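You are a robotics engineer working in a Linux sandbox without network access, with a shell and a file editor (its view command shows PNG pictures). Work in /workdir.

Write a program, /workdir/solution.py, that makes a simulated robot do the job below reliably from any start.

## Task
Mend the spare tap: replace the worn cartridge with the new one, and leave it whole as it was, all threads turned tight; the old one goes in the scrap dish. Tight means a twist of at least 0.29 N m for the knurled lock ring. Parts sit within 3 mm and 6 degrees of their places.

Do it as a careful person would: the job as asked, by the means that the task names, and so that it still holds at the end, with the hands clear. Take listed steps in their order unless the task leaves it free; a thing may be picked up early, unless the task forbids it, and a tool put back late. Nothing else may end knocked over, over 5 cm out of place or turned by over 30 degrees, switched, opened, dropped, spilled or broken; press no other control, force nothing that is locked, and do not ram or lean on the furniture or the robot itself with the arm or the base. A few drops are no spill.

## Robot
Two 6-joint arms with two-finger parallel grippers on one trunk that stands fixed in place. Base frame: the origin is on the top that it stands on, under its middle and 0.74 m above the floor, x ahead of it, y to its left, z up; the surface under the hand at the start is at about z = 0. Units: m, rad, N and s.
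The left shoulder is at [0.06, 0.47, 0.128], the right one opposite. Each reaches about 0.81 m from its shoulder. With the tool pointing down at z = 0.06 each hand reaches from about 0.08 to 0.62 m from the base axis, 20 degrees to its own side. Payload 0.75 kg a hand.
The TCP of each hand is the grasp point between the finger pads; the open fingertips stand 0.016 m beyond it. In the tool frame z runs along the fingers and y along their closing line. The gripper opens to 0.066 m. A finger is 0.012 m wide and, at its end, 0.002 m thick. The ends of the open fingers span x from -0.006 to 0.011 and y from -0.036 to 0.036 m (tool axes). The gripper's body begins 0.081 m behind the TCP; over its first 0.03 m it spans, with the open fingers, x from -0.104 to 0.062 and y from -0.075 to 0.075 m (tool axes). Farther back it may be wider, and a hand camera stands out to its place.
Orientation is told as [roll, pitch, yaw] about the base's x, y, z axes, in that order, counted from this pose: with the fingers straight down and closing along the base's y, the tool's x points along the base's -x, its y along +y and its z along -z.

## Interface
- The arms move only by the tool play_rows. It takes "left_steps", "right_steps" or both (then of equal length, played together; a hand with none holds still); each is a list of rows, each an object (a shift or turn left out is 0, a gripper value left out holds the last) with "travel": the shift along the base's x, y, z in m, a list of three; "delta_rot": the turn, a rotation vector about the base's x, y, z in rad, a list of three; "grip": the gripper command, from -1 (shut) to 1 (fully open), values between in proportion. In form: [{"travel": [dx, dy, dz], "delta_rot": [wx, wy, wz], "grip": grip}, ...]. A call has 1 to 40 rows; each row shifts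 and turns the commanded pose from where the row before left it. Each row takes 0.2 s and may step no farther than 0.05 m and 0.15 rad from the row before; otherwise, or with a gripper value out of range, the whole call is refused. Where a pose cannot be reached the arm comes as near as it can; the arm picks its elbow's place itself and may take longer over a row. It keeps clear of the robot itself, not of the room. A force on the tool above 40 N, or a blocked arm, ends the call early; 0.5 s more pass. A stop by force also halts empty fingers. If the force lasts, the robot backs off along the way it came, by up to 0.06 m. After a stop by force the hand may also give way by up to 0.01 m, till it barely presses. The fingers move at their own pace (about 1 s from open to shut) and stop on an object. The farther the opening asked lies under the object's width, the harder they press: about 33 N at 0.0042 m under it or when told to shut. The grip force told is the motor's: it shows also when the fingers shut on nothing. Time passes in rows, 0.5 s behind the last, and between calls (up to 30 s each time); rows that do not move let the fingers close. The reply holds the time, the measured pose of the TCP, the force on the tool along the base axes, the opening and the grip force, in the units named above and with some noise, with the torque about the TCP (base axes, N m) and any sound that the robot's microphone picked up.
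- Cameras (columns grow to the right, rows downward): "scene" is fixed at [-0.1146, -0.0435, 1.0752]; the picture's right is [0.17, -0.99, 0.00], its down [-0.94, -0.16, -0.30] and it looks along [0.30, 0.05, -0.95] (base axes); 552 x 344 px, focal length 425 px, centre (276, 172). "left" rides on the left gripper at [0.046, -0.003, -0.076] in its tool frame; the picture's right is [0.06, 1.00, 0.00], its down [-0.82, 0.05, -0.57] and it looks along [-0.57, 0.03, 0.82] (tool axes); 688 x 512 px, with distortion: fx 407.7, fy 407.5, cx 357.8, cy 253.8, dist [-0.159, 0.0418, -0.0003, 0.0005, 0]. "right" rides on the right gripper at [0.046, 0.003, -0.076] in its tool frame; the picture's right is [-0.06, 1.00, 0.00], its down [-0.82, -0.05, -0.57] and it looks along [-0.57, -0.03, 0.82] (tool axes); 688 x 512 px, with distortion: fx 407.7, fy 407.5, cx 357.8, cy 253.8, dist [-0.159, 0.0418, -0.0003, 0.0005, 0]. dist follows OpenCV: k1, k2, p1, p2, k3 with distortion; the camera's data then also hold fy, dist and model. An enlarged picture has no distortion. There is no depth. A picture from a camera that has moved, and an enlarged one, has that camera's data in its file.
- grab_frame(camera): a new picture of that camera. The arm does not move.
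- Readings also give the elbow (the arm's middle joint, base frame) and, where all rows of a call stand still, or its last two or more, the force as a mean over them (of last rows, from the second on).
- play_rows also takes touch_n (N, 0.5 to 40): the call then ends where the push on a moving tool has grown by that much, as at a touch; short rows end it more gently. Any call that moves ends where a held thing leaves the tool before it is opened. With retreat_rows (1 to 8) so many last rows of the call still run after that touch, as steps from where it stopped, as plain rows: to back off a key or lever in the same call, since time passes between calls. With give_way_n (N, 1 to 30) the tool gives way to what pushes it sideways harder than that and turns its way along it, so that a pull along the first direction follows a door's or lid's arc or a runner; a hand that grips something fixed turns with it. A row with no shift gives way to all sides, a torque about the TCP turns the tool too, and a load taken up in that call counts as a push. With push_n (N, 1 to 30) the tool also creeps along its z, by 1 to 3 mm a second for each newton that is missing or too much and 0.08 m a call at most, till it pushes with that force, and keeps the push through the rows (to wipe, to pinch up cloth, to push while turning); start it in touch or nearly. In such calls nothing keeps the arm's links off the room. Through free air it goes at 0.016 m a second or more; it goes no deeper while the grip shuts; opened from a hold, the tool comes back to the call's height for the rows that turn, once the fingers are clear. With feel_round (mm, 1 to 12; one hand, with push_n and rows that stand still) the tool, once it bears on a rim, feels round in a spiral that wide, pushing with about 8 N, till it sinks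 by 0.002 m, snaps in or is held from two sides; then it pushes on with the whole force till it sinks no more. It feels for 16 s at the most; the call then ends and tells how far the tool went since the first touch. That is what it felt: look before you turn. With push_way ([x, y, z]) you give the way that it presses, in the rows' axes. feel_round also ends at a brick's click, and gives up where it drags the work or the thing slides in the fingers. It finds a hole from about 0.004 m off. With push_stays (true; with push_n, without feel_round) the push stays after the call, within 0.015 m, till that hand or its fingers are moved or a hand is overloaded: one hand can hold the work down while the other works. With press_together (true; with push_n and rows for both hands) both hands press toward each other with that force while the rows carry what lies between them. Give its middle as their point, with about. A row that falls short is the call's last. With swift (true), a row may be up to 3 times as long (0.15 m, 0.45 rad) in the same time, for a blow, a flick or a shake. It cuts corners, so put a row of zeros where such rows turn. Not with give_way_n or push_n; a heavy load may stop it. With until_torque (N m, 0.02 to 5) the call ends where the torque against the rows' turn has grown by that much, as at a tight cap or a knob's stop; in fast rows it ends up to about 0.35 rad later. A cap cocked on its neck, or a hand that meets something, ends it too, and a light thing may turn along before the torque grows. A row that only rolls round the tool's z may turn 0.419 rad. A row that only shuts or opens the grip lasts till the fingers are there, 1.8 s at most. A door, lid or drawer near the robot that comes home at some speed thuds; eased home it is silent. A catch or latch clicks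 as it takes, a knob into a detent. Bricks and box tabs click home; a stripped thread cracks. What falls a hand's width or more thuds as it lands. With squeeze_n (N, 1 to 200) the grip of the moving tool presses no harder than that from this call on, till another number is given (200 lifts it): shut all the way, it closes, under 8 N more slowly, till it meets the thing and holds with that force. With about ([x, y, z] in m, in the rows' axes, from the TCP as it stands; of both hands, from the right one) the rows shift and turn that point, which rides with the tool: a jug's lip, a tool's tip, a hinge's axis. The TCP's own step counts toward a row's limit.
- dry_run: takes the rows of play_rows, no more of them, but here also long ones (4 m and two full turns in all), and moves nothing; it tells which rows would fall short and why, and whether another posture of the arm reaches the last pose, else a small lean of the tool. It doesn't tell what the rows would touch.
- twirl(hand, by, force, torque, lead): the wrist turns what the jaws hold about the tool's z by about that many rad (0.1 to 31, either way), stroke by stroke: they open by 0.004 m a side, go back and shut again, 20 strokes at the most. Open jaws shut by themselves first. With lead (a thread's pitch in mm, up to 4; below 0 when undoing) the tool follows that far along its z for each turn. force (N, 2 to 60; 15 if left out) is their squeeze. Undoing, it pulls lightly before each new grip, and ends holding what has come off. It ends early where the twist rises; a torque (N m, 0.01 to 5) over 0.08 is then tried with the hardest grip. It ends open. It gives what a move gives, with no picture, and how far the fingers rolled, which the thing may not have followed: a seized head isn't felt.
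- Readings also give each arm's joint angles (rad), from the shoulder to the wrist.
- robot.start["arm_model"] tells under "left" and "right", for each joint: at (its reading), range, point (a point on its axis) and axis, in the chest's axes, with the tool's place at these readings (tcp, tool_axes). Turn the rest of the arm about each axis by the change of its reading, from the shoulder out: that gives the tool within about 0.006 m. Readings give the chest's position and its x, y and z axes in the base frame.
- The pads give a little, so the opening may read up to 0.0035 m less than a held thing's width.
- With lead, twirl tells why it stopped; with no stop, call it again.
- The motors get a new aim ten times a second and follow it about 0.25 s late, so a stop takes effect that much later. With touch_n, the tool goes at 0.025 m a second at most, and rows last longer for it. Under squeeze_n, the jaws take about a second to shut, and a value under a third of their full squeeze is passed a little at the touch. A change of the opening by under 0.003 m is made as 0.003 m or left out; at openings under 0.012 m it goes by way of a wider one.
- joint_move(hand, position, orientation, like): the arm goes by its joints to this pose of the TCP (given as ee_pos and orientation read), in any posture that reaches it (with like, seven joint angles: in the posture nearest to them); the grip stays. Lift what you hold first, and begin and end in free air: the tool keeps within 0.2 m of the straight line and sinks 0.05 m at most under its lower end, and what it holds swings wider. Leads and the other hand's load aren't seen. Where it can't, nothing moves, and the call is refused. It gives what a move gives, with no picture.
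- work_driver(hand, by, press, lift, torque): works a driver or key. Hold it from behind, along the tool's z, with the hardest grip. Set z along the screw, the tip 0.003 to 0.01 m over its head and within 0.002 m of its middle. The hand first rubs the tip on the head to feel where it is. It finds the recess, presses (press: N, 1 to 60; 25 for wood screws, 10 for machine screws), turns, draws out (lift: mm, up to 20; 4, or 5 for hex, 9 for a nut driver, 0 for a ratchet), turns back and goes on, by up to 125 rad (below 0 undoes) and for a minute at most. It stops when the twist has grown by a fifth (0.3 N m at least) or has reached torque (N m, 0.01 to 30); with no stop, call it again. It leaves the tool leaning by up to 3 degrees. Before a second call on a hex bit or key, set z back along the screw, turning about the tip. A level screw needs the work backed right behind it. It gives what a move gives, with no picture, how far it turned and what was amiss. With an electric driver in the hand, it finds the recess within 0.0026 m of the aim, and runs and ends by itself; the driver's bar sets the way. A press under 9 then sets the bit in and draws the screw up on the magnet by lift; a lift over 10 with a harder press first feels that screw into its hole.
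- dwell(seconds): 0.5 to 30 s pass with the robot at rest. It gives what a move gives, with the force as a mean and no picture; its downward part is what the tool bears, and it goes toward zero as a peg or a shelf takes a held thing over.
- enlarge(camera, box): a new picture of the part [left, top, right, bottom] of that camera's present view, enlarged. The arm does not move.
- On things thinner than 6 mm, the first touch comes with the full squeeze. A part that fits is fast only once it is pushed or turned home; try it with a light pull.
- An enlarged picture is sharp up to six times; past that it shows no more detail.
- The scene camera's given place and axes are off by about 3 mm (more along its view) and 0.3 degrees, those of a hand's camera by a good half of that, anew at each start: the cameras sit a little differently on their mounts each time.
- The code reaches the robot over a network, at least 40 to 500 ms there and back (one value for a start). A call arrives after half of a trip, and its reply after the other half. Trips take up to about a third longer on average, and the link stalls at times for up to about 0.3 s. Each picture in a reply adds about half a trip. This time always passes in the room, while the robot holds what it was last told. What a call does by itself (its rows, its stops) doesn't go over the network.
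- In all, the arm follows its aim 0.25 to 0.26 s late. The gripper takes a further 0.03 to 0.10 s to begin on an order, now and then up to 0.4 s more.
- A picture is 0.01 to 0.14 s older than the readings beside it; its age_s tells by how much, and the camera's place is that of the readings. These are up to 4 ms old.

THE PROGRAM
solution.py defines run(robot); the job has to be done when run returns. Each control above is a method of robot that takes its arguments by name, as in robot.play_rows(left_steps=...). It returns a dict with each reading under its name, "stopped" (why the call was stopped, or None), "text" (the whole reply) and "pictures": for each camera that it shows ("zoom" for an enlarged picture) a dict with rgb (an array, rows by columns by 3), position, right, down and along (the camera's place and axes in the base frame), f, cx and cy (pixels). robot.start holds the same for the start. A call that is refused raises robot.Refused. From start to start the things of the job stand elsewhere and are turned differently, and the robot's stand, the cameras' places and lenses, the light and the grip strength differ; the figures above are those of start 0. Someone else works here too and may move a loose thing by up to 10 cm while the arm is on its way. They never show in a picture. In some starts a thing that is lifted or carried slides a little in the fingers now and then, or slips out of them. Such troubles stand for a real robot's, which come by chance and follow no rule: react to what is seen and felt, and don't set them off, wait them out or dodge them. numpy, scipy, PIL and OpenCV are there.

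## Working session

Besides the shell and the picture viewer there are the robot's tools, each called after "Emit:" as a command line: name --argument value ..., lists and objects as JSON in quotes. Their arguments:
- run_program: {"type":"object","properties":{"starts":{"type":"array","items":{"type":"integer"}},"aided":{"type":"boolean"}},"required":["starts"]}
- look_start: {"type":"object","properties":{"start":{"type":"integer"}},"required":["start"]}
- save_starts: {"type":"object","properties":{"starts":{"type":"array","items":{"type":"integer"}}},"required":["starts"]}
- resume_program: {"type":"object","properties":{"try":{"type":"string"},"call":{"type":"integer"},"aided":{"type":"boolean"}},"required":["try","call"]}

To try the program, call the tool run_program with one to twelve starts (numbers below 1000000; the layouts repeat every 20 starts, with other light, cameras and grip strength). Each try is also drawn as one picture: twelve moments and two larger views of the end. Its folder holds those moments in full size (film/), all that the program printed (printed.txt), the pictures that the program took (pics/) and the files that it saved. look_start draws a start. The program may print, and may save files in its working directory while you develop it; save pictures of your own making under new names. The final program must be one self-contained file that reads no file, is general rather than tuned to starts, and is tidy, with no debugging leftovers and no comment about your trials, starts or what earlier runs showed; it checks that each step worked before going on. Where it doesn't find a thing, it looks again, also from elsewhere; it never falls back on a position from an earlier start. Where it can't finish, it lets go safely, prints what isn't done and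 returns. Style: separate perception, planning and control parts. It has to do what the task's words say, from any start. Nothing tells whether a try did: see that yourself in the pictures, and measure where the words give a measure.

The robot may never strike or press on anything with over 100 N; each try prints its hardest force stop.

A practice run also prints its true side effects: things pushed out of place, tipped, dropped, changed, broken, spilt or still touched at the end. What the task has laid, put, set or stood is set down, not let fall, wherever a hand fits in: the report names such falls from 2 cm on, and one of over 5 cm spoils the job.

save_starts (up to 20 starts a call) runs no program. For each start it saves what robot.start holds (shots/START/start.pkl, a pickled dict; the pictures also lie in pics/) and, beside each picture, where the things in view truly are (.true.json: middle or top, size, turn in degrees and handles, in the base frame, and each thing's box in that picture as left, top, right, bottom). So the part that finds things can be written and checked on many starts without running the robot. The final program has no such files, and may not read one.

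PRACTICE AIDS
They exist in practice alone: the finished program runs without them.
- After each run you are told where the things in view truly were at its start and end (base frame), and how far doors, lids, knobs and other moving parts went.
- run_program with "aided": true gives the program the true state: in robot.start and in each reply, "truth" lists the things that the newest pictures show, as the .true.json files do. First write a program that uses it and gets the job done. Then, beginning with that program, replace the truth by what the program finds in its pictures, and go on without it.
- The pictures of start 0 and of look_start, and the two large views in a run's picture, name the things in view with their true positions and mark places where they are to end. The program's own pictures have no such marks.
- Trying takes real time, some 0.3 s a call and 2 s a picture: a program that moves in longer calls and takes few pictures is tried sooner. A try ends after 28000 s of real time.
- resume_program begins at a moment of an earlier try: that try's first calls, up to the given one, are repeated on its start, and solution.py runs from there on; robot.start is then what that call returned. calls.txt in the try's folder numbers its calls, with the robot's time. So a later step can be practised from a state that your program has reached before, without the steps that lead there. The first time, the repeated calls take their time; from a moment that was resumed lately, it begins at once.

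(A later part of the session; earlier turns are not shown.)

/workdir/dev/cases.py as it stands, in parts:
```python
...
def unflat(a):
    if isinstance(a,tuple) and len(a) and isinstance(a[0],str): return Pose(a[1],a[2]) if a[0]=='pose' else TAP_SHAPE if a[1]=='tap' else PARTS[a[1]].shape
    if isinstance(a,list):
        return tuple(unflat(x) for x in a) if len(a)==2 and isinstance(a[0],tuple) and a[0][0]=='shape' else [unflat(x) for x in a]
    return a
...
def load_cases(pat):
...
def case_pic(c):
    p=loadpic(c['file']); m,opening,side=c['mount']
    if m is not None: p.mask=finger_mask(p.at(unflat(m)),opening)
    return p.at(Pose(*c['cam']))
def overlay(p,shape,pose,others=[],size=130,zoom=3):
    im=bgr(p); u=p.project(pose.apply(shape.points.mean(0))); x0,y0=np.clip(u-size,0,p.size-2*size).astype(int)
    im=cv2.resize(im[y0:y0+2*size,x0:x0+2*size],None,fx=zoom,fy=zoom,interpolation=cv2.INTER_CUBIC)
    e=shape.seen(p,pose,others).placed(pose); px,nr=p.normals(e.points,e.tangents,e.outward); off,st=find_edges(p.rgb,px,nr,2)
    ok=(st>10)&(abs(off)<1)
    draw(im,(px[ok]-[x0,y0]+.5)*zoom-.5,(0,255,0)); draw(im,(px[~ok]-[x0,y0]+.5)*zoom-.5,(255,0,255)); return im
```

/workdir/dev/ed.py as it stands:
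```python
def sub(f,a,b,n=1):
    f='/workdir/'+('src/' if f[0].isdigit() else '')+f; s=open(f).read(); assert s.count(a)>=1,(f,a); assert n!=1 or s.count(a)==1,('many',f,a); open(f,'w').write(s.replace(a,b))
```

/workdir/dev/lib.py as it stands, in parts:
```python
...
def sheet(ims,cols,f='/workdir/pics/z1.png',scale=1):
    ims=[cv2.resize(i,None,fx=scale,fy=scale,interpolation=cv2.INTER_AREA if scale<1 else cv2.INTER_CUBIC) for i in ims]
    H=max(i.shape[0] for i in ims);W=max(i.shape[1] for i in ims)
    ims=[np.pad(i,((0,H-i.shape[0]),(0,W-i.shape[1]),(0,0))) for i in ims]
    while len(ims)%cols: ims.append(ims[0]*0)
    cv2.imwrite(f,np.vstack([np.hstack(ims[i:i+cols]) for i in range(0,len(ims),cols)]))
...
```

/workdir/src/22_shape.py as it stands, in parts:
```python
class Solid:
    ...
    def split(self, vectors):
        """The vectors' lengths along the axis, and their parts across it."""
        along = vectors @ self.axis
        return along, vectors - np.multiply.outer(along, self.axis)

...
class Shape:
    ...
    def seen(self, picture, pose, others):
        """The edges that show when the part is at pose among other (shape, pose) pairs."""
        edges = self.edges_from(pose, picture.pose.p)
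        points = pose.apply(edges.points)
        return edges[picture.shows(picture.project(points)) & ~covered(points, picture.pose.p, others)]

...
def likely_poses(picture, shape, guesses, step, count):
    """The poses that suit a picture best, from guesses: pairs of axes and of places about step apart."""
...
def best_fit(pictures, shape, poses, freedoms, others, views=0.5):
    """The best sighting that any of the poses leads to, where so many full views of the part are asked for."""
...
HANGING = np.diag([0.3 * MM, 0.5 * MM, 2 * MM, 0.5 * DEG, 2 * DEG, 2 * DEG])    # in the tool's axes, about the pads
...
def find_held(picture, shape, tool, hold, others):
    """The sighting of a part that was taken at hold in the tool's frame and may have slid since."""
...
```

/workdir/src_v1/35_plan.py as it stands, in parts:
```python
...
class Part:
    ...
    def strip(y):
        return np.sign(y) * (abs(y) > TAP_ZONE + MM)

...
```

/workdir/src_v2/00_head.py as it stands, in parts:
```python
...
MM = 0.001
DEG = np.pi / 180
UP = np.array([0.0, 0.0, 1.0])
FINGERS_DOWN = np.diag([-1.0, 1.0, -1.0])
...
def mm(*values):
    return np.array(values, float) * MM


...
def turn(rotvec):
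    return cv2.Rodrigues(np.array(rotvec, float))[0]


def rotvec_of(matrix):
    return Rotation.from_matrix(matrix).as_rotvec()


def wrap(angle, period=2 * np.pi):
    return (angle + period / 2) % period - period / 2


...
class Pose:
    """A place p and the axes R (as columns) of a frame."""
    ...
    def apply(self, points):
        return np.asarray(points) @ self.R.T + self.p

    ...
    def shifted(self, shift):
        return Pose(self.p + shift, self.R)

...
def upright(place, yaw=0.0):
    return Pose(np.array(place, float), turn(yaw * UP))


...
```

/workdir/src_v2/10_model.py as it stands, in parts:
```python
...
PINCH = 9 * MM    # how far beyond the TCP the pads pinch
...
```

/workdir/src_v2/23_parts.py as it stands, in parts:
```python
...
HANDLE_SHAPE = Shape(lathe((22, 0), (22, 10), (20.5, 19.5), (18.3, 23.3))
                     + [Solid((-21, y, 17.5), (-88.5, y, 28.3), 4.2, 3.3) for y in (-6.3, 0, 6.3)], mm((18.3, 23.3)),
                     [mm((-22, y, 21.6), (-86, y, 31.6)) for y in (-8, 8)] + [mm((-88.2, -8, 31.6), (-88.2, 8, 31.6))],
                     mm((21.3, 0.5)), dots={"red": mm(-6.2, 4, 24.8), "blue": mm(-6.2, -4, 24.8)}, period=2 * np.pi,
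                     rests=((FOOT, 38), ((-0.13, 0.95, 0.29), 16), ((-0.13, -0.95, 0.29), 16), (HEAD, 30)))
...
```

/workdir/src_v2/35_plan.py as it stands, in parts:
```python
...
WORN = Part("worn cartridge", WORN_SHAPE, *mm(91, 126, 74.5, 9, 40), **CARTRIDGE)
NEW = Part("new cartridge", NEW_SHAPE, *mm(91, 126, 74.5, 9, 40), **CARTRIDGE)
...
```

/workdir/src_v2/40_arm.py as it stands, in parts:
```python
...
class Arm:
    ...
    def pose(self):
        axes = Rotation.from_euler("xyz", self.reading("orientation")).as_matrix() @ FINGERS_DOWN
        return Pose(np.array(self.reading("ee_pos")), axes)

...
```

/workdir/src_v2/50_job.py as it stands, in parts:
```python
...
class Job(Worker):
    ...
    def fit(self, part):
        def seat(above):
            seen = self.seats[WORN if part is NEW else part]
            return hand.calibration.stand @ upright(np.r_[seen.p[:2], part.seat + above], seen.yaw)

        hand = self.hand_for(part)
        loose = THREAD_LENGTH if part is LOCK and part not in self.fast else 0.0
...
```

```bash
cd /workdir; export OMP_NUM_THREADS=1; (python3 dev/c10.py 1 "[dict(r=r,z=z,y=7.4) for r in(18.7,18.9,19.1) for z in (23,23.4,23.8)]" > /tmp/a.txt &  python3 dev/c10.py 1 "[dict(r=18.85,z=23.5,y=y,dz=dz) for y in(7.2,7.5,8) for dz in (0,0.5)]+[dict(r=18.85,z=23.5,y=7.4,dx=dx) for dx in (-6.4,-6.2,-6)]" > /tmp/b.txt; wait); cat /tmp/a.txt /tmp/b.txt
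```

```text
{'r': 18.7, 'z': 23, 'y': 7.4} | far y-0.0±0.8 sh 0.77 0.56 | rest y-0.1±0.4 sh 0.87 0.75 | tap y0.0±0.2 sh 0.75 0.54
{'r': 18.7, 'z': 23.4, 'y': 7.4} | far y-0.0±0.7 sh 0.79 0.59 | rest y-0.1±0.4 sh 0.82 0.69 | tap y0.0±0.2 sh 0.76 0.58
{'r': 18.7, 'z': 23.8, 'y': 7.4} | far y0.0±0.7 sh 0.77 0.59 | rest y-0.1±0.4 sh 0.73 0.59 | tap y0.0±0.2 sh 0.73 0.62
{'r': 18.9, 'z': 23, 'y': 7.4} | far y0.0±0.8 sh 0.79 0.61 | rest y-0.1±0.4 sh 0.86 0.71 | tap y-0.0±0.2 sh 0.78 0.64
{'r': 18.9, 'z': 23.4, 'y': 7.4} | far y0.0±0.7 sh 0.77 0.61 | rest y-0.1±0.4 sh 0.78 0.64 | tap y-0.0±0.2 sh 0.78 0.68
{'r': 18.9, 'z': 23.8, 'y': 7.4} | far y0.0±0.6 sh 0.71 0.52 | rest y-0.1±0.4 sh 0.69 0.58 | tap y-0.0±0.2 sh 0.75 0.66
{'r': 19.1, 'z': 23, 'y': 7.4} | far y0.0±0.8 sh 0.78 0.59 | rest y-0.1±0.4 sh 0.73 0.63 | tap y-0.1±0.2 sh 0.75 0.68
{'r': 19.1, 'z': 23.4, 'y': 7.4} | far y0.0±0.7 sh 0.73 0.55 | rest y-0.1±0.4 sh 0.64 0.54 | tap y-0.1±0.2 sh 0.75 0.62
{'r': 19.1, 'z': 23.8, 'y': 7.4} | far y0.0±0.6 sh 0.67 0.44 | rest y-0.1±0.4 sh 0.62 0.54 | tap y-0.1±0.2 sh 0.68 0.52
{'r': 18.85, 'z': 23.5, 'y': 7.2, 'dz': 0} | far y0.0±0.7 sh 0.76 0.59 | rest y0.1±0.3 sh 0.74 0.61 | tap y0.3±0.3 sh 0.78 0.70
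{'r': 18.85, 'z': 23.5, 'y': 7.2, 'dz': 0.5} | far y-0.3±0.7 sh 0.78 0.59 | rest y0.0±0.4 sh 0.75 0.62 | tap y0.2±0.3 sh 0.77 0.69
{'r': 18.85, 'z': 23.5, 'y': 7.5, 'dz': 0} | far y-0.1±0.7 sh 0.75 0.58 | rest y-0.1±0.4 sh 0.77 0.57 | tap y-0.0±0.2 sh 0.79 0.72
{'r': 18.85, 'z': 23.5, 'y': 7.5, 'dz': 0.5} | far y-0.3±0.7 sh 0.78 0.59 | rest y-0.1±0.4 sh 0.76 0.62 | tap y-0.0±0.2 sh 0.79 0.72
{'r': 18.85, 'z': 23.5, 'y': 8, 'dz': 0} | far y-0.2±0.6 sh 0.76 0.59 | rest y0.4±0.5 sh 0.75 0.57 | tap y0.5±0.2 sh 0.81 0.74
{'r': 18.85, 'z': 23.5, 'y': 8, 'dz': 0.5} | far y-0.5±0.7 sh 0.76 0.57 | rest y0.3±0.6 sh 0.74 0.56 | tap y0.5±0.2 sh 0.81 0.72
{'r': 18.85, 'z': 23.5, 'y': 7.4, 'dx': -6.4} | far y-0.0±0.7 sh 0.77 0.56 | rest y-0.1±0.4 sh 0.68 0.57 | tap y-0.0±0.2 sh 0.74 0.64
{'r': 18.85, 'z': 23.5, 'y': 7.4, 'dx': -6.2} | far y0.0±0.7 sh 0.78 0.59 | rest y-0.1±0.4 sh 0.77 0.63 | tap y-0.0±0.2 sh 0.77 0.67
{'r': 18.85, 'z': 23.5, 'y': 7.4, 'dx': -6} | far y0.0±0.7 sh 0.76 0.50 | rest y-0.1±0.4 sh 0.85 0.70 | tap y-0.0±0.2 sh 0.77 0.63
```

```bash
cd /workdir; cat > /tmp/e.py <<'E'
exec(open('/workdir/dev/ed.py').read())
sub('23_parts.py','''for y in (-6.3, 0, 6.3)], mm((18.3, 23.3)),
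                     [mm((-22, y, 21.6), (-86, y, 31.6)) for y in (-8, 8)] +''','''for y in (-6.3, 0, 6.3)], mm((18.85, 23.2)),
                     [mm((-22, y, 21.6), (-86, y, 31.6)) for y in (-7.5, 7.5)] +''')
sub('50_job.py','''            seen = self.seats[WORN if part is NEW else part]
            return hand.calibration.stand @ upright(np.r_[seen.p[:2], part.seat + above], seen.yaw)
''','''            seen = self.seats[WORN if part is NEW else part]
            keyed = seen.yaw - wrap(seen.yaw, np.pi / 2)    # the lugs and the square stem allow only quarter turns
            return hand.calibration.stand @ upright(np.r_[seen.p[:2], part.seat + above], keyed)
''')
E
python3 /tmp/e.py; sed -i "s/^V=.*/V={'cur':(HANDLE_SHAPE,60),'w30':(HANDLE_SHAPE,30)}/" dev/c9.py; export OMP_NUM_THREADS=1; (python3 dev/c9.py 040,039,035 cur > /tmp/a.txt &  python3 dev/c9.py 040,039,035 w30 > /tmp/b.txt; wait); cat /tmp/a.txt /tmp/b.txt; grep -h "end new\|end worn" runs/040*/notes.txt runs/039*/notes.txt; grep -h "near worn\|near new\|held new" runs/040*/notes.txt | grep -v W | cut -c1-150; cat dev/c6.py
```

```text
cur ('find_held', False) 20 yaw mean 0.2 sd 0.5 max 1.5 pos [ 0.9 -0.6 -0.1] [0.6 0.4 0.7] share 0.72 min 0.51
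cur ('find_held', True) 19 yaw mean 0.7 sd 0.4 max 1.7 pos [ 0.5  0.3 -0.2] [0.6 0.4 0.6] share 0.68 min 0.47
cur ('find_near', False) 50 yaw mean -0.2 sd 0.4 max 1.0 pos [ 0.3  0.3 -0.5] [0.6 0.7 0.2] share 0.85 min 0.74
cur ('find_near', True) 61 yaw mean 0.0 sd 0.4 max 1.3 pos [ 0.5 -0.  -0.3] [0.4 0.7 0.3] share 0.82 min 0.73
w30 ('find_held', False) 20 yaw mean 0.2 sd 0.7 max 1.8 pos [ 0.9 -0.6 -0.3] [0.4 0.5 0.5] share 0.71 min 0.52
w30 ('find_held', True) 19 yaw mean 0.8 sd 0.4 max 1.7 pos [ 0.5  0.3 -0.2] [0.5 0.6 0.7] share 0.69 min 0.49
w30 ('find_near', False) 50 yaw mean -0.2 sd 0.3 max 1.0 pos [ 0.3  0.3 -0.5] [0.6 0.7 0.2] share 0.86 min 0.74
w30 ('find_near', True) 61 yaw mean 0.0 sd 0.5 max 1.9 pos [ 0.5 -0.  -0.3] [0.4 0.7 0.3] share 0.83 min 0.72
   end worn cartridge [  33. -281.   50.] -90.0 0 [13. 88.]
   end new cartridge [  0.  -1. 128.] -91.0 0 [ 91. 166.]
   end worn cartridge [ -53. -271.   51.] -90.0 0 [13. 88.]
   end new cartridge [  0.   0. 128.] -90.0 0 [ 91. 166.]
   end worn cartridge [  33. -280.   50.] -90.0 0 [13. 88.]
   end new cartridge [  0.   1. 128.] -89.0 0 [ 91. 166.]
   end worn cartridge [  32. -282.   50.] -90.0 0 [13. 88.]
   end new cartridge [ -1.   1. 128.] -90.0 0 [ 91. 166.]
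   end worn cartridge [  15. -278.   50.] -90.0 0 [13. 88.]
   end new cartridge [  1.   0. 128.] -90.0 0 [ 91. 166.]
   end worn cartridge [  33. -283.   50.] -90.0 0 [13. 88.]
   end new cartridge [  0.   0. 128.] -91.0 0 [ 91. 166.]
   end worn cartridge [ -55. -275.   51.] -90.0 0 [13. 88.]
   end new cartridge [  0.   0. 128.] -91.0 0 [ 91. 166.]
   end worn cartridge [ -54. -270.   51.] -90.0 0 [13. 88.]
   end new cartridge [  0.   1. 128.] -90.0 0 [ 91. 166.]
   end worn cartridge [ -55. -274.   51.] 90.0 0 [13. 88.]
   end new cartridge [  1.   0. 128.] -90.0 0 [ 91. 166.]
    near worn cartridge 0.75 86 [-0.   1.  91.2] err [-0.   1.   0.7] -0.5
    near worn cartridge 0.85 100 [  33.1 -280.7   13.3] err [ 0.1 -0.7 -0.2] 0.0
    near new cartridge 0.85 100 [  45.  -184.5    8.7] err [ 0.   0.5 -0.8] 0.7
    held new cartridge 0.68 56 [ -0.2   1.1 128.9] err [-0.2  1.1 -0.6] -0.2 slide [ 0.4  0.2 -0.3 -0.2  0.4  0. ]
    near new cartridge 0.76 87 [-0.4  0.5 91.3] err [-0.4  0.5  0.8] 0.7
    near worn cartridge 0.77 87 [ 0.6  0.9 91.3] err [-0.4  0.9 -0.2] -0.3
    near worn cartridge 0.75 100 [ -52.9 -271.1   13.4] err [ 0.1 -0.1 -0.1] -0.9
    near new cartridge 0.88 100 [  44.9 -184.4    8.1] err [-0.1  0.6 -1.4] -0.5
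    held new cartridge 0.65 54 [ -0.7  -0.1 131. ] err [0.3 0.9 1.5] 0.1 slide [ 0.4  0.1 -1.5 -0.2  0.4 -0.2]
    near new cartridge 0.73 87 [ 0.5  0.7 91.4] err [0.5 0.7 0.9] 0.2
    near worn cartridge 0.83 87 [-0.3  1.1 91.3] err [-0.3  1.1  0.8] -0.0
    near worn cartridge 0.81 100 [  32.8 -280.5   13.3] err [-0.2 -0.5 -0.2] 0.3
    near new cartridge 0.87 100 [  44.9 -184.3    9. ] err [-0.1  0.7 -0.5] -0.0
    held new cartridge 0.73 56 [ -0.7   0.2 130.1] err [0.3 1.2 0.6] 0.1 slide [ 0.1 -0.1 -0.5 -0.   0.2 -0.2]
    near new cartridge 0.82 87 [ 0.4  0.9 91.3] err [0.4 0.9 0.8] -0.2
    near worn cartridge 0.72 87 [-0.4  0.8 91.4] err [0.6 0.8 0.9] 0.3
    near worn cartridge 0.82 100 [  32.3 -282.    13.2] err [ 0.3 -0.  -0.3] -0.6
    near new cartridge 0.86 100 [  45.  -184.7    8.4] err [-0.   0.3 -1.1] -0.8
    held new cartridge 0.62 55 [ -1.   -0.3 132. ] err [-0.   0.7  0.5] -0.7 slide [ 0.7 -0.4 -1.3  0.1  0.8  0.1]
    near new cartridge 0.71 87 [ 0.5  0.6 91.5] err [0.5 0.6 1. ] 0.4
    near worn cartridge 0.83 87 [ 1.   0.3 91.2] err [-0.   1.3  0.7] -0.1
    near worn cartridge 0.90 100 [  15.3 -278.2   13. ] err [ 0.3 -0.2 -0.5] 0.4
    near new cartridge 0.90 100 [  44.7 -184.7    8.6] err [-0.3  0.3 -0.9] -0.8
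    held new cartridge 0.76 53 [  2.6  -1.4 132.4] err [ 0.6  1.6 -0.1] -0.0 slide [-0.2 -0.1 -1.1  0.1 -0.  -0.2]
    near new cartridge 0.82 87 [ 0.8  0.3 91.3] err [-0.2  0.3  0.8] 0.6
    near worn cartridge 0.77 87 [ 0.4  0.2 91.3] err [-0.6  1.2  0.8] -0.5
    near worn cartridge 0.87 100 [  33.5 -283.    13.2] err [ 0.5 -0.  -0.3] 0.4
    near new cartridge 0.85 100 [  44.8 -184.5    8.8] err [-0.2  0.5 -0.7] 0.2
    held new cartridge 0.69 54 [  0.4  -1.3 132.7] err [0.4 1.7 0.2] 0.0 slide [ 0.1  0.3  0.1 -0.2  0.3  0.2]
    near new cartridge 0.63 87 [ 0.4 -0.2 91.4] err [0.4 0.8 0.9] -0.1
exec(open('/workdir/dev/cases.py').read())
ims=[]
for c in load_cases('035'):
    if c['kind']=='find_held' and (c['run'][-2:],c['n']) in(('11',17),('42',17),('45',15)):
        p=case_pic(c); a=unflat(c['args']); part=PARTS[c['part']]; s=find_held(p,part.shape,*a); old=unflat(c['found'])
        print(old.twist_to(s.pose)*np.r_[[1000]*3,[57.3]*3],a[1].twist_to(a[0].inverse()@s.pose)*np.r_[[1000]*3,[57.3]*3],c['truth']['centre']-c['origin'],c['truth']['tilt'],s.share)
        ims+=[overlay(p,part.shape,old,size=170,zoom=2),overlay(p,part.shape,s.pose,size=170,zoom=2)]
sheet(ims[0::2]+ims[1::2],3,scale=0.75)
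```

```bash
cd /workdir; cat > dev/c11.py <<'E'
exec(open('/workdir/dev/cases.py').read())
ims=[]
for pat in '035,037,038,039,040'.split(','):
  for c in load_cases(pat):
    if c['kind']=='find_held' and c['part']=='handle' and c['truth']:
        a=unflat(c['args'])
        if len(a)!=3: continue
        p=case_pic(c); s=find_held(p,HANDLE_SHAPE,*a); t=np.array(c['truth']['centre'])-c['origin']
        if s.share<0.6 or c['truth']['tilt']>3:
            print(c['run'],c['n'],'old %.2f new %.2f'%(c['share'],s.share),(s.pose.apply([-0.033,0,0.0158])-t)*1000,'tilt %.1f'%np.degrees(s.pose.tilt),c['truth']['tilt'])
            if s.share<0.6: ims.append(overlay(p,HANDLE_SHAPE,s.pose,a[2],size=170,zoom=2))
sheet(ims[:6],3,scale=0.75)
E
OMP_NUM_THREADS=1 python3 dev/c11.py
```

```text
035_start11 289 old 0.59 new 0.58 [0.4  0.19 0.03] tilt 0.6 0
035_start14 16 old 0.63 new 0.59 [ 0.25 -0.88  1.96] tilt 2.3 0
035_start42 17 old 0.56 new 0.51 [ 0.53 -0.98 -0.71] tilt 1.6 0
035_start42 268 old 0.63 new 0.57 [ 1.43  0.87 -1.6 ] tilt 1.5 0
035_start9 285 old 0.55 new 0.57 [ 0.89 -0.07 -0.72] tilt 0.3 1
039_start1 38 old 0.55 new 0.76 [1.08 1.58 4.72] tilt 4.2 16
039_start11 283 old 0.60 new 0.56 [1.07 0.04 0.18] tilt 0.3 0
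040_start1 20 old 0.60 new 0.82 [ 0.82 -0.14  0.11] tilt 3.8 4
040_start1 295 old 0.66 new 0.47 [ 0.57 -0.26  0.06] tilt 1.8 0
```

View /workdir/pics/z1.png

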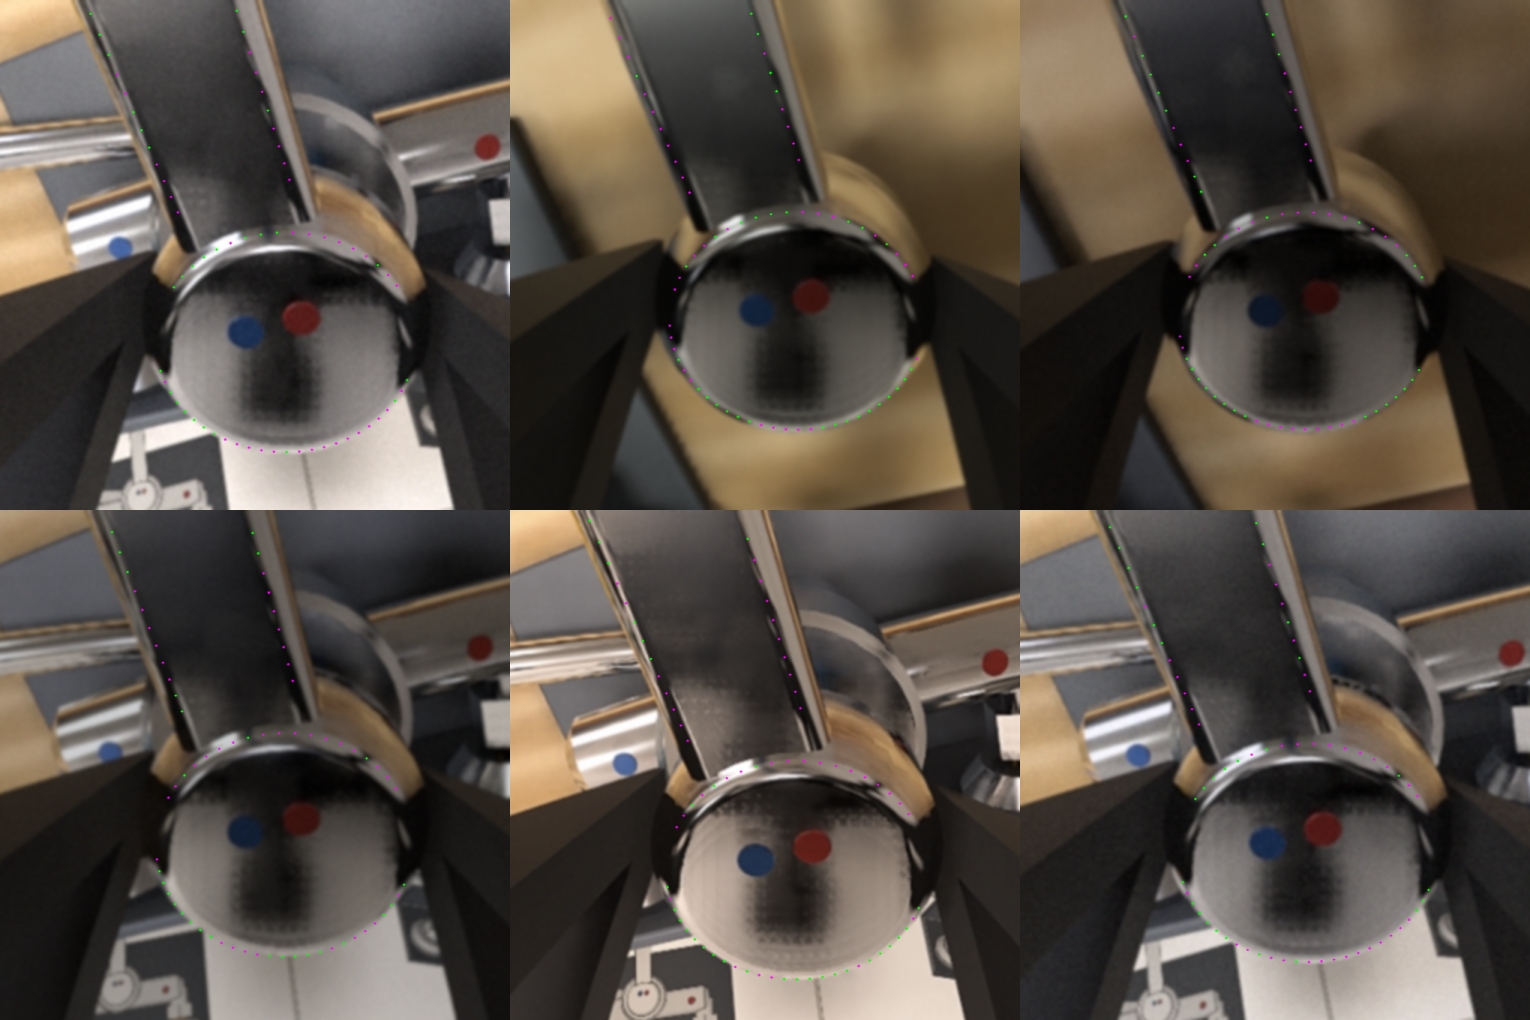

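```bash
cd /workdir; sed -n 9,32p runs/039_start1/notes.txt | cut -c1-200; cat > dev/c12.py <<'E'
exec(open('/workdir/dev/cases.py').read())
ims=[]
for c in load_cases('039_start1'):
    if c['kind']=='find_held' and c['part']=='handle' and c['n']==38 and c['run']=='039_start1':
        a=unflat(c['args']); p=case_pic(c); tool,hold,others=a; shape=HANDLE_SHAPE; t=np.array(c['truth']['centre'])-c['origin']
        print(c['truth'],hold.p,np.degrees(rotvec_of(hold.R@FINGERS_DOWN)),np.degrees(tool.tilt))
        s=find_held(p,shape,*a); ims.append(overlay(p,shape,s.pose,others,size=220,zoom=2))
        pads = tool @ upright(PINCH * UP)
        freedoms = HANGING @ np.kron(np.eye(2), tool.R.T)
        freedoms[:, :3] += np.cross(freedoms[:, 3:], (tool @ hold).p - pads.p)
        for ang in range(-24,25,4):
            g=pads @ Pose(np.zeros(3), turn((0, ang*DEG, 0))) @ hold.shifted(-PINCH * UP)
            slides = mm(*itertools.product((-1, 0, 1), [0], range(-3, 13))) @ tool.R.T
            poses = likely_poses(p, shape, [(g.R, g.p + slides)], 2 * MM, 4)
            s=best_fit([p],shape,poses,freedoms,others); print(ang,'%.2f'%s.share,np.degrees(s.pose.tilt).round(1),(s.pose.apply([-0.033,0,0.0158])-t)*1000)
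            if abs(ang)==16 and np.linalg.norm(s.pose.apply([-0.033,0,0.0158])-t)<0.005: ims.append(overlay(p,shape,s.pose,others,size=220,zoom=2))
sheet(ims[:2],2,scale=0.75)
E
OMP_NUM_THREADS=1 python3 dev/c12.py
```

```text
== 2 take off the handle (call 11, t 22)
  look 13 l at [ -1  -1 203] 65 0.97 inn [-1.6 -0.2  1.4] st [-0.1 -1.   0. ]
    near handle 0.63 86 [  0.7  -0.9 152. ] err [ 0.7 -0.9 -0.2] -3.7
  pick 13 l handle w43 cost 0 [  1  -1 174] yaw -24 pitch -0 roll -0
  ~ 16 pop
    pull True x1 w 42.8 grip 33.1
  placing 18 [-15 165  31] yaw -20 pitch -0 roll -0 tilt 0 0.1s
  ! 19 stopped in row 7 (left hand): the held thing left the tool; the commanded pose is now the measured one
  ~ 19 thud
Trying again: the left hand was stopped on its way.
  look 23 l at [  0 110 214] 192 0.85 inn [ 0.3 -0.  -0.4] st [-0.2 -0.5  0. ]
    fallen handle 0.76 100 [  4.7   7.5 185.9] err [ 229.2 -183.5  185.7] 58.4 6s
  look 25 l at [-51 170 201] 191 0.91 inn [-0.2  0.4  0.7] st [-0.2 -0.5  0. ]
    fallen handle 0.53 179 [-18.  105.8  45.7] err [206.5 -85.2  45.5] -59.3 10s
  look 27 l at [ -1 221 209] 217 0.87 inn [ 0.3  0.1 -0.2] st [-0.1 -0.8  0. ]
    fallen handle 0.74 227 [-224.5  190.4    0.4] err [-0.  -0.5  0.2] 0.1 12s
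  look 29 l at [-187  211   74] NOFIT 19 1.00 inn [0. 0. 0.] st [-0.1 -0.8  0. ]
    near handle 0.60 92 [-221.4  192.8    0.5] err [3.1 1.8 0.3] 2.8
  pick 29 l handle w43 cost 20 [-218  196   21] yaw 26 pitch -35 roll 4
  ODDplacing 36 [-28 171  37] yaw -120 pitch -25 roll 0 tilt 19 0.3s
  look 38 l at [-28 170  86] 59 0.91 inn [ 0.9 -1.3 -0.2] st [-0.  -0.7 -0. ]
    held handle 0.55 84 [-28.5 170.1  63.2] err [-0.6 -2.9  9. ] 2.2 truetilt 16 slide [ 0.2 -0.5  1.4 -0.3  4.9  0.8]
  ODDplacing 38 [-27 172  39] yaw -120 pitch -20 roll 0 tilt 19 0.3s
    lower True calls 40-43 miss [ 0.6  0.1  1.5  0.2 -0.1  0.1] F [0. 1. 2.]
{'name': 'tap handle', 'centre': [0.194, 0.236, 0.07], 'size': [0.044, 0.111, 0.031], 'yaw': -178.0, 'tilt': 16, 'foot_top_z': [0.039, 0.101]} [-0.01  0.    0.02] [ 14.13 -41.83 -33.27] 155.46668908032143
-24 0.36 34.2 [-4.12 -6.2  -1.  ]
-20 0.42 29.0 [-3.03 -4.24  0.9 ]
-16 0.47 26.8 [-2.61 -3.57  0.96]
-12 0.50 25.4 [-2.39 -3.21  0.97]
-8 0.53 23.0 [-1.98 -2.61  0.2 ]
-4 0.69 15.2 [-0.24 -0.49  1.75]
0 0.71 14.7 [-0.18 -0.41  1.74]
4 0.70 14.2 [-0.15 -0.31  1.92]
8 0.74 8.3 [0.67 0.91 4.12]
12 0.74 5.3 [0.93 1.41 4.11]
16 0.77 4.5 [1.04 1.54 4.48]
20 0.76 3.8 [1.13 1.65 4.84]
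24 0.72 3.1 [1.24 1.77 5.31]
```

View /workdir/pics/z1.png

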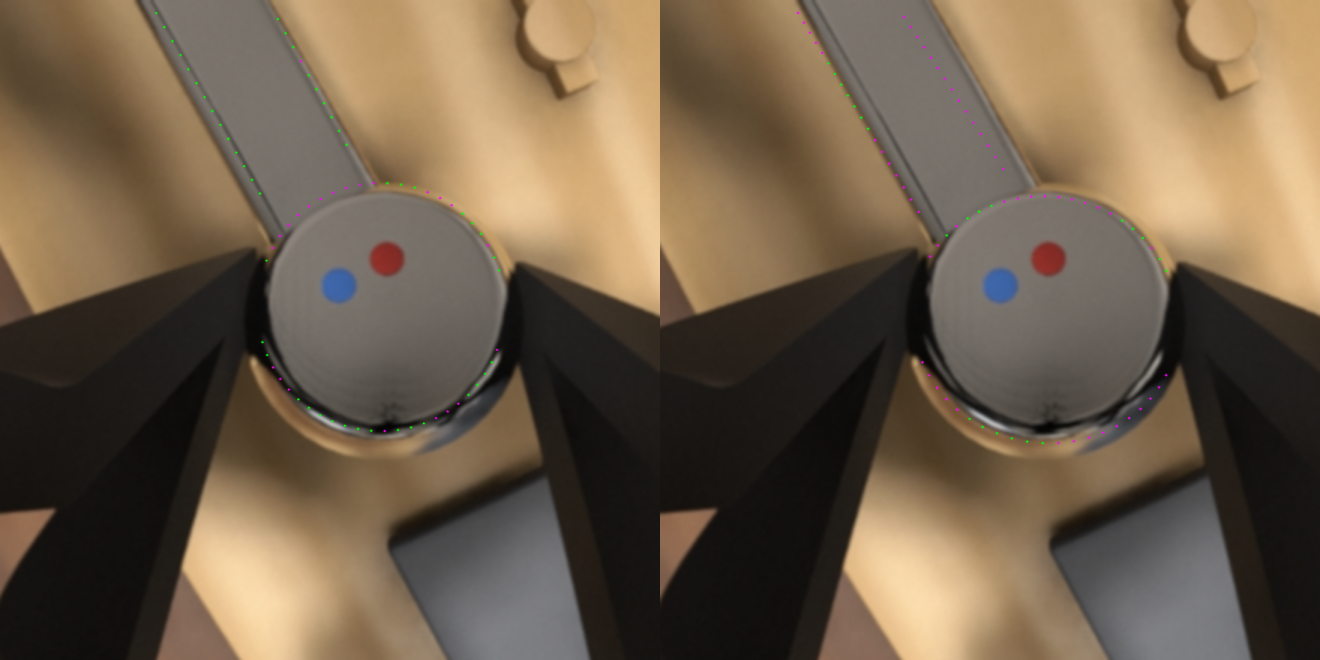

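```bash
cd /workdir; cat > dev/lint.py <<'E'
import ast,sys,re,collections,builtins,glob
src=open(sys.argv[1]).read(); tree=ast.parse(src); lines=src.split('\n')
for i,l in enumerate(lines,1):
    if len(l)>120: print('long',i,len(l),l.strip()[:70])
    if l!=l.rstrip(): print('trail',i)
loads=collections.Counter(n.id for n in ast.walk(tree) if isinstance(n,ast.Name) and isinstance(n.ctx,ast.Load))
attrs=collections.Counter(n.attr for n in ast.walk(tree) if isinstance(n,ast.Attribute) and isinstance(n.ctx,ast.Load))
stores=set(n.id for n in ast.walk(tree) if isinstance(n,ast.Name) and not isinstance(n.ctx,ast.Load))
top=collections.Counter()
for n in ast.walk(tree):
    if isinstance(n,(ast.FunctionDef,ast.ClassDef)):
        stores.add(n.name)
        if not loads[n.name] and not attrs[n.name] and not n.name.startswith('__'): print('unused def',n.name)
    if isinstance(n,ast.arg): stores.add(n.arg)
    if isinstance(n,ast.ExceptHandler) and n.name: stores.add(n.name)
    if isinstance(n,(ast.Import,ast.ImportFrom)):
        for a in n.names:
            k=a.asname or a.name; stores.add(k)
            if not loads[k]: print('unused import',k)
    if isinstance(n,ast.Attribute) and isinstance(n.ctx,ast.Store) and not attrs[n.attr]: print('unused attr',n.attr)
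    if isinstance(n,ast.FunctionDef):
        l={m.id for m in ast.walk(n) if isinstance(m,ast.Name) and isinstance(m.ctx,ast.Load)}
        for k in {m.id for m in ast.walk(n) if isinstance(m,ast.Name) and isinstance(m.ctx,ast.Store)}|{a.arg for a in n.args.args}:
            if k not in l and k not in('_','self','cls'): print('unused local',n.name,k)
for n in tree.body:
    if isinstance(n,ast.Assign):
        for m in ast.walk(n.targets[0]):
            if isinstance(m,ast.Name):
                top[m.id]+=1
                if not loads[m.id]: print('unused const',m.id)
    if isinstance(n,(ast.FunctionDef,ast.ClassDef)):
        top[n.name]+=1
        s=min([n.lineno]+[d.lineno for d in n.decorator_list])-1
        while lines[s-1].startswith('#'): s-=1
        if lines[s-1] or lines[s-2] or not lines[s-3]: print('blank',n.name)
print('dups',[k for k,v in top.items() if v>1],'undefined',[k for k in loads if k not in stores and not hasattr(builtins,k)])
for n in ast.walk(tree):
    if isinstance(n,ast.FunctionDef):
        for k in {m.id for m in ast.walk(n) if isinstance(m,ast.Name) and isinstance(m.ctx,ast.Store)}|{a.arg for a in n.args.args}:
            if k in top: print('shadow',n.name,k)
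print(len(lines),'lines')
E
cat src/*.py > /tmp/f.py; python3 dev/lint.py /tmp/f.py
```

```text
long 603 122 lines = [Edges.line(a, b, np.cross(b - a, (0.1, 0.2, 1)), int(np.linal
long 749 123 ranked += [(scores[i], Pose(places[i], axes)) for i in np.argsort(-sco
long 789 121 middles = np.vstack([foot + shape.middle + rise * UP + lattice(6 * MM,
long 865 123 [mm((-22, y, 21.6), (-86, y, 31.6)) for y in (-7.5, 7.5)] + [mm((-88.2
long 1235 124 if min(np.linalg.norm(pose.twist_to(end) * [1, 1, 1, 0.1, 0.1, 0.1]) f
long 1604 121 round_it = [aim.shifted(shift).turned(shift[0] / (30 * MM)) for shift 
long 1615 123 self.fitted = -self.pose.R[2] @ GAZE > STEEP - 0.05 and self.calibrati
long 1761 121 """Goes into the free air from where it is or should be: straight up w
long 1763 121 hand.move(planner.above(start, hand.grip) if hand.grip else planner.wa
unused def run
blank remembered
blank across
dups [] undefined []
shadow finger_mask covered
shadow points across
2074 lines
```

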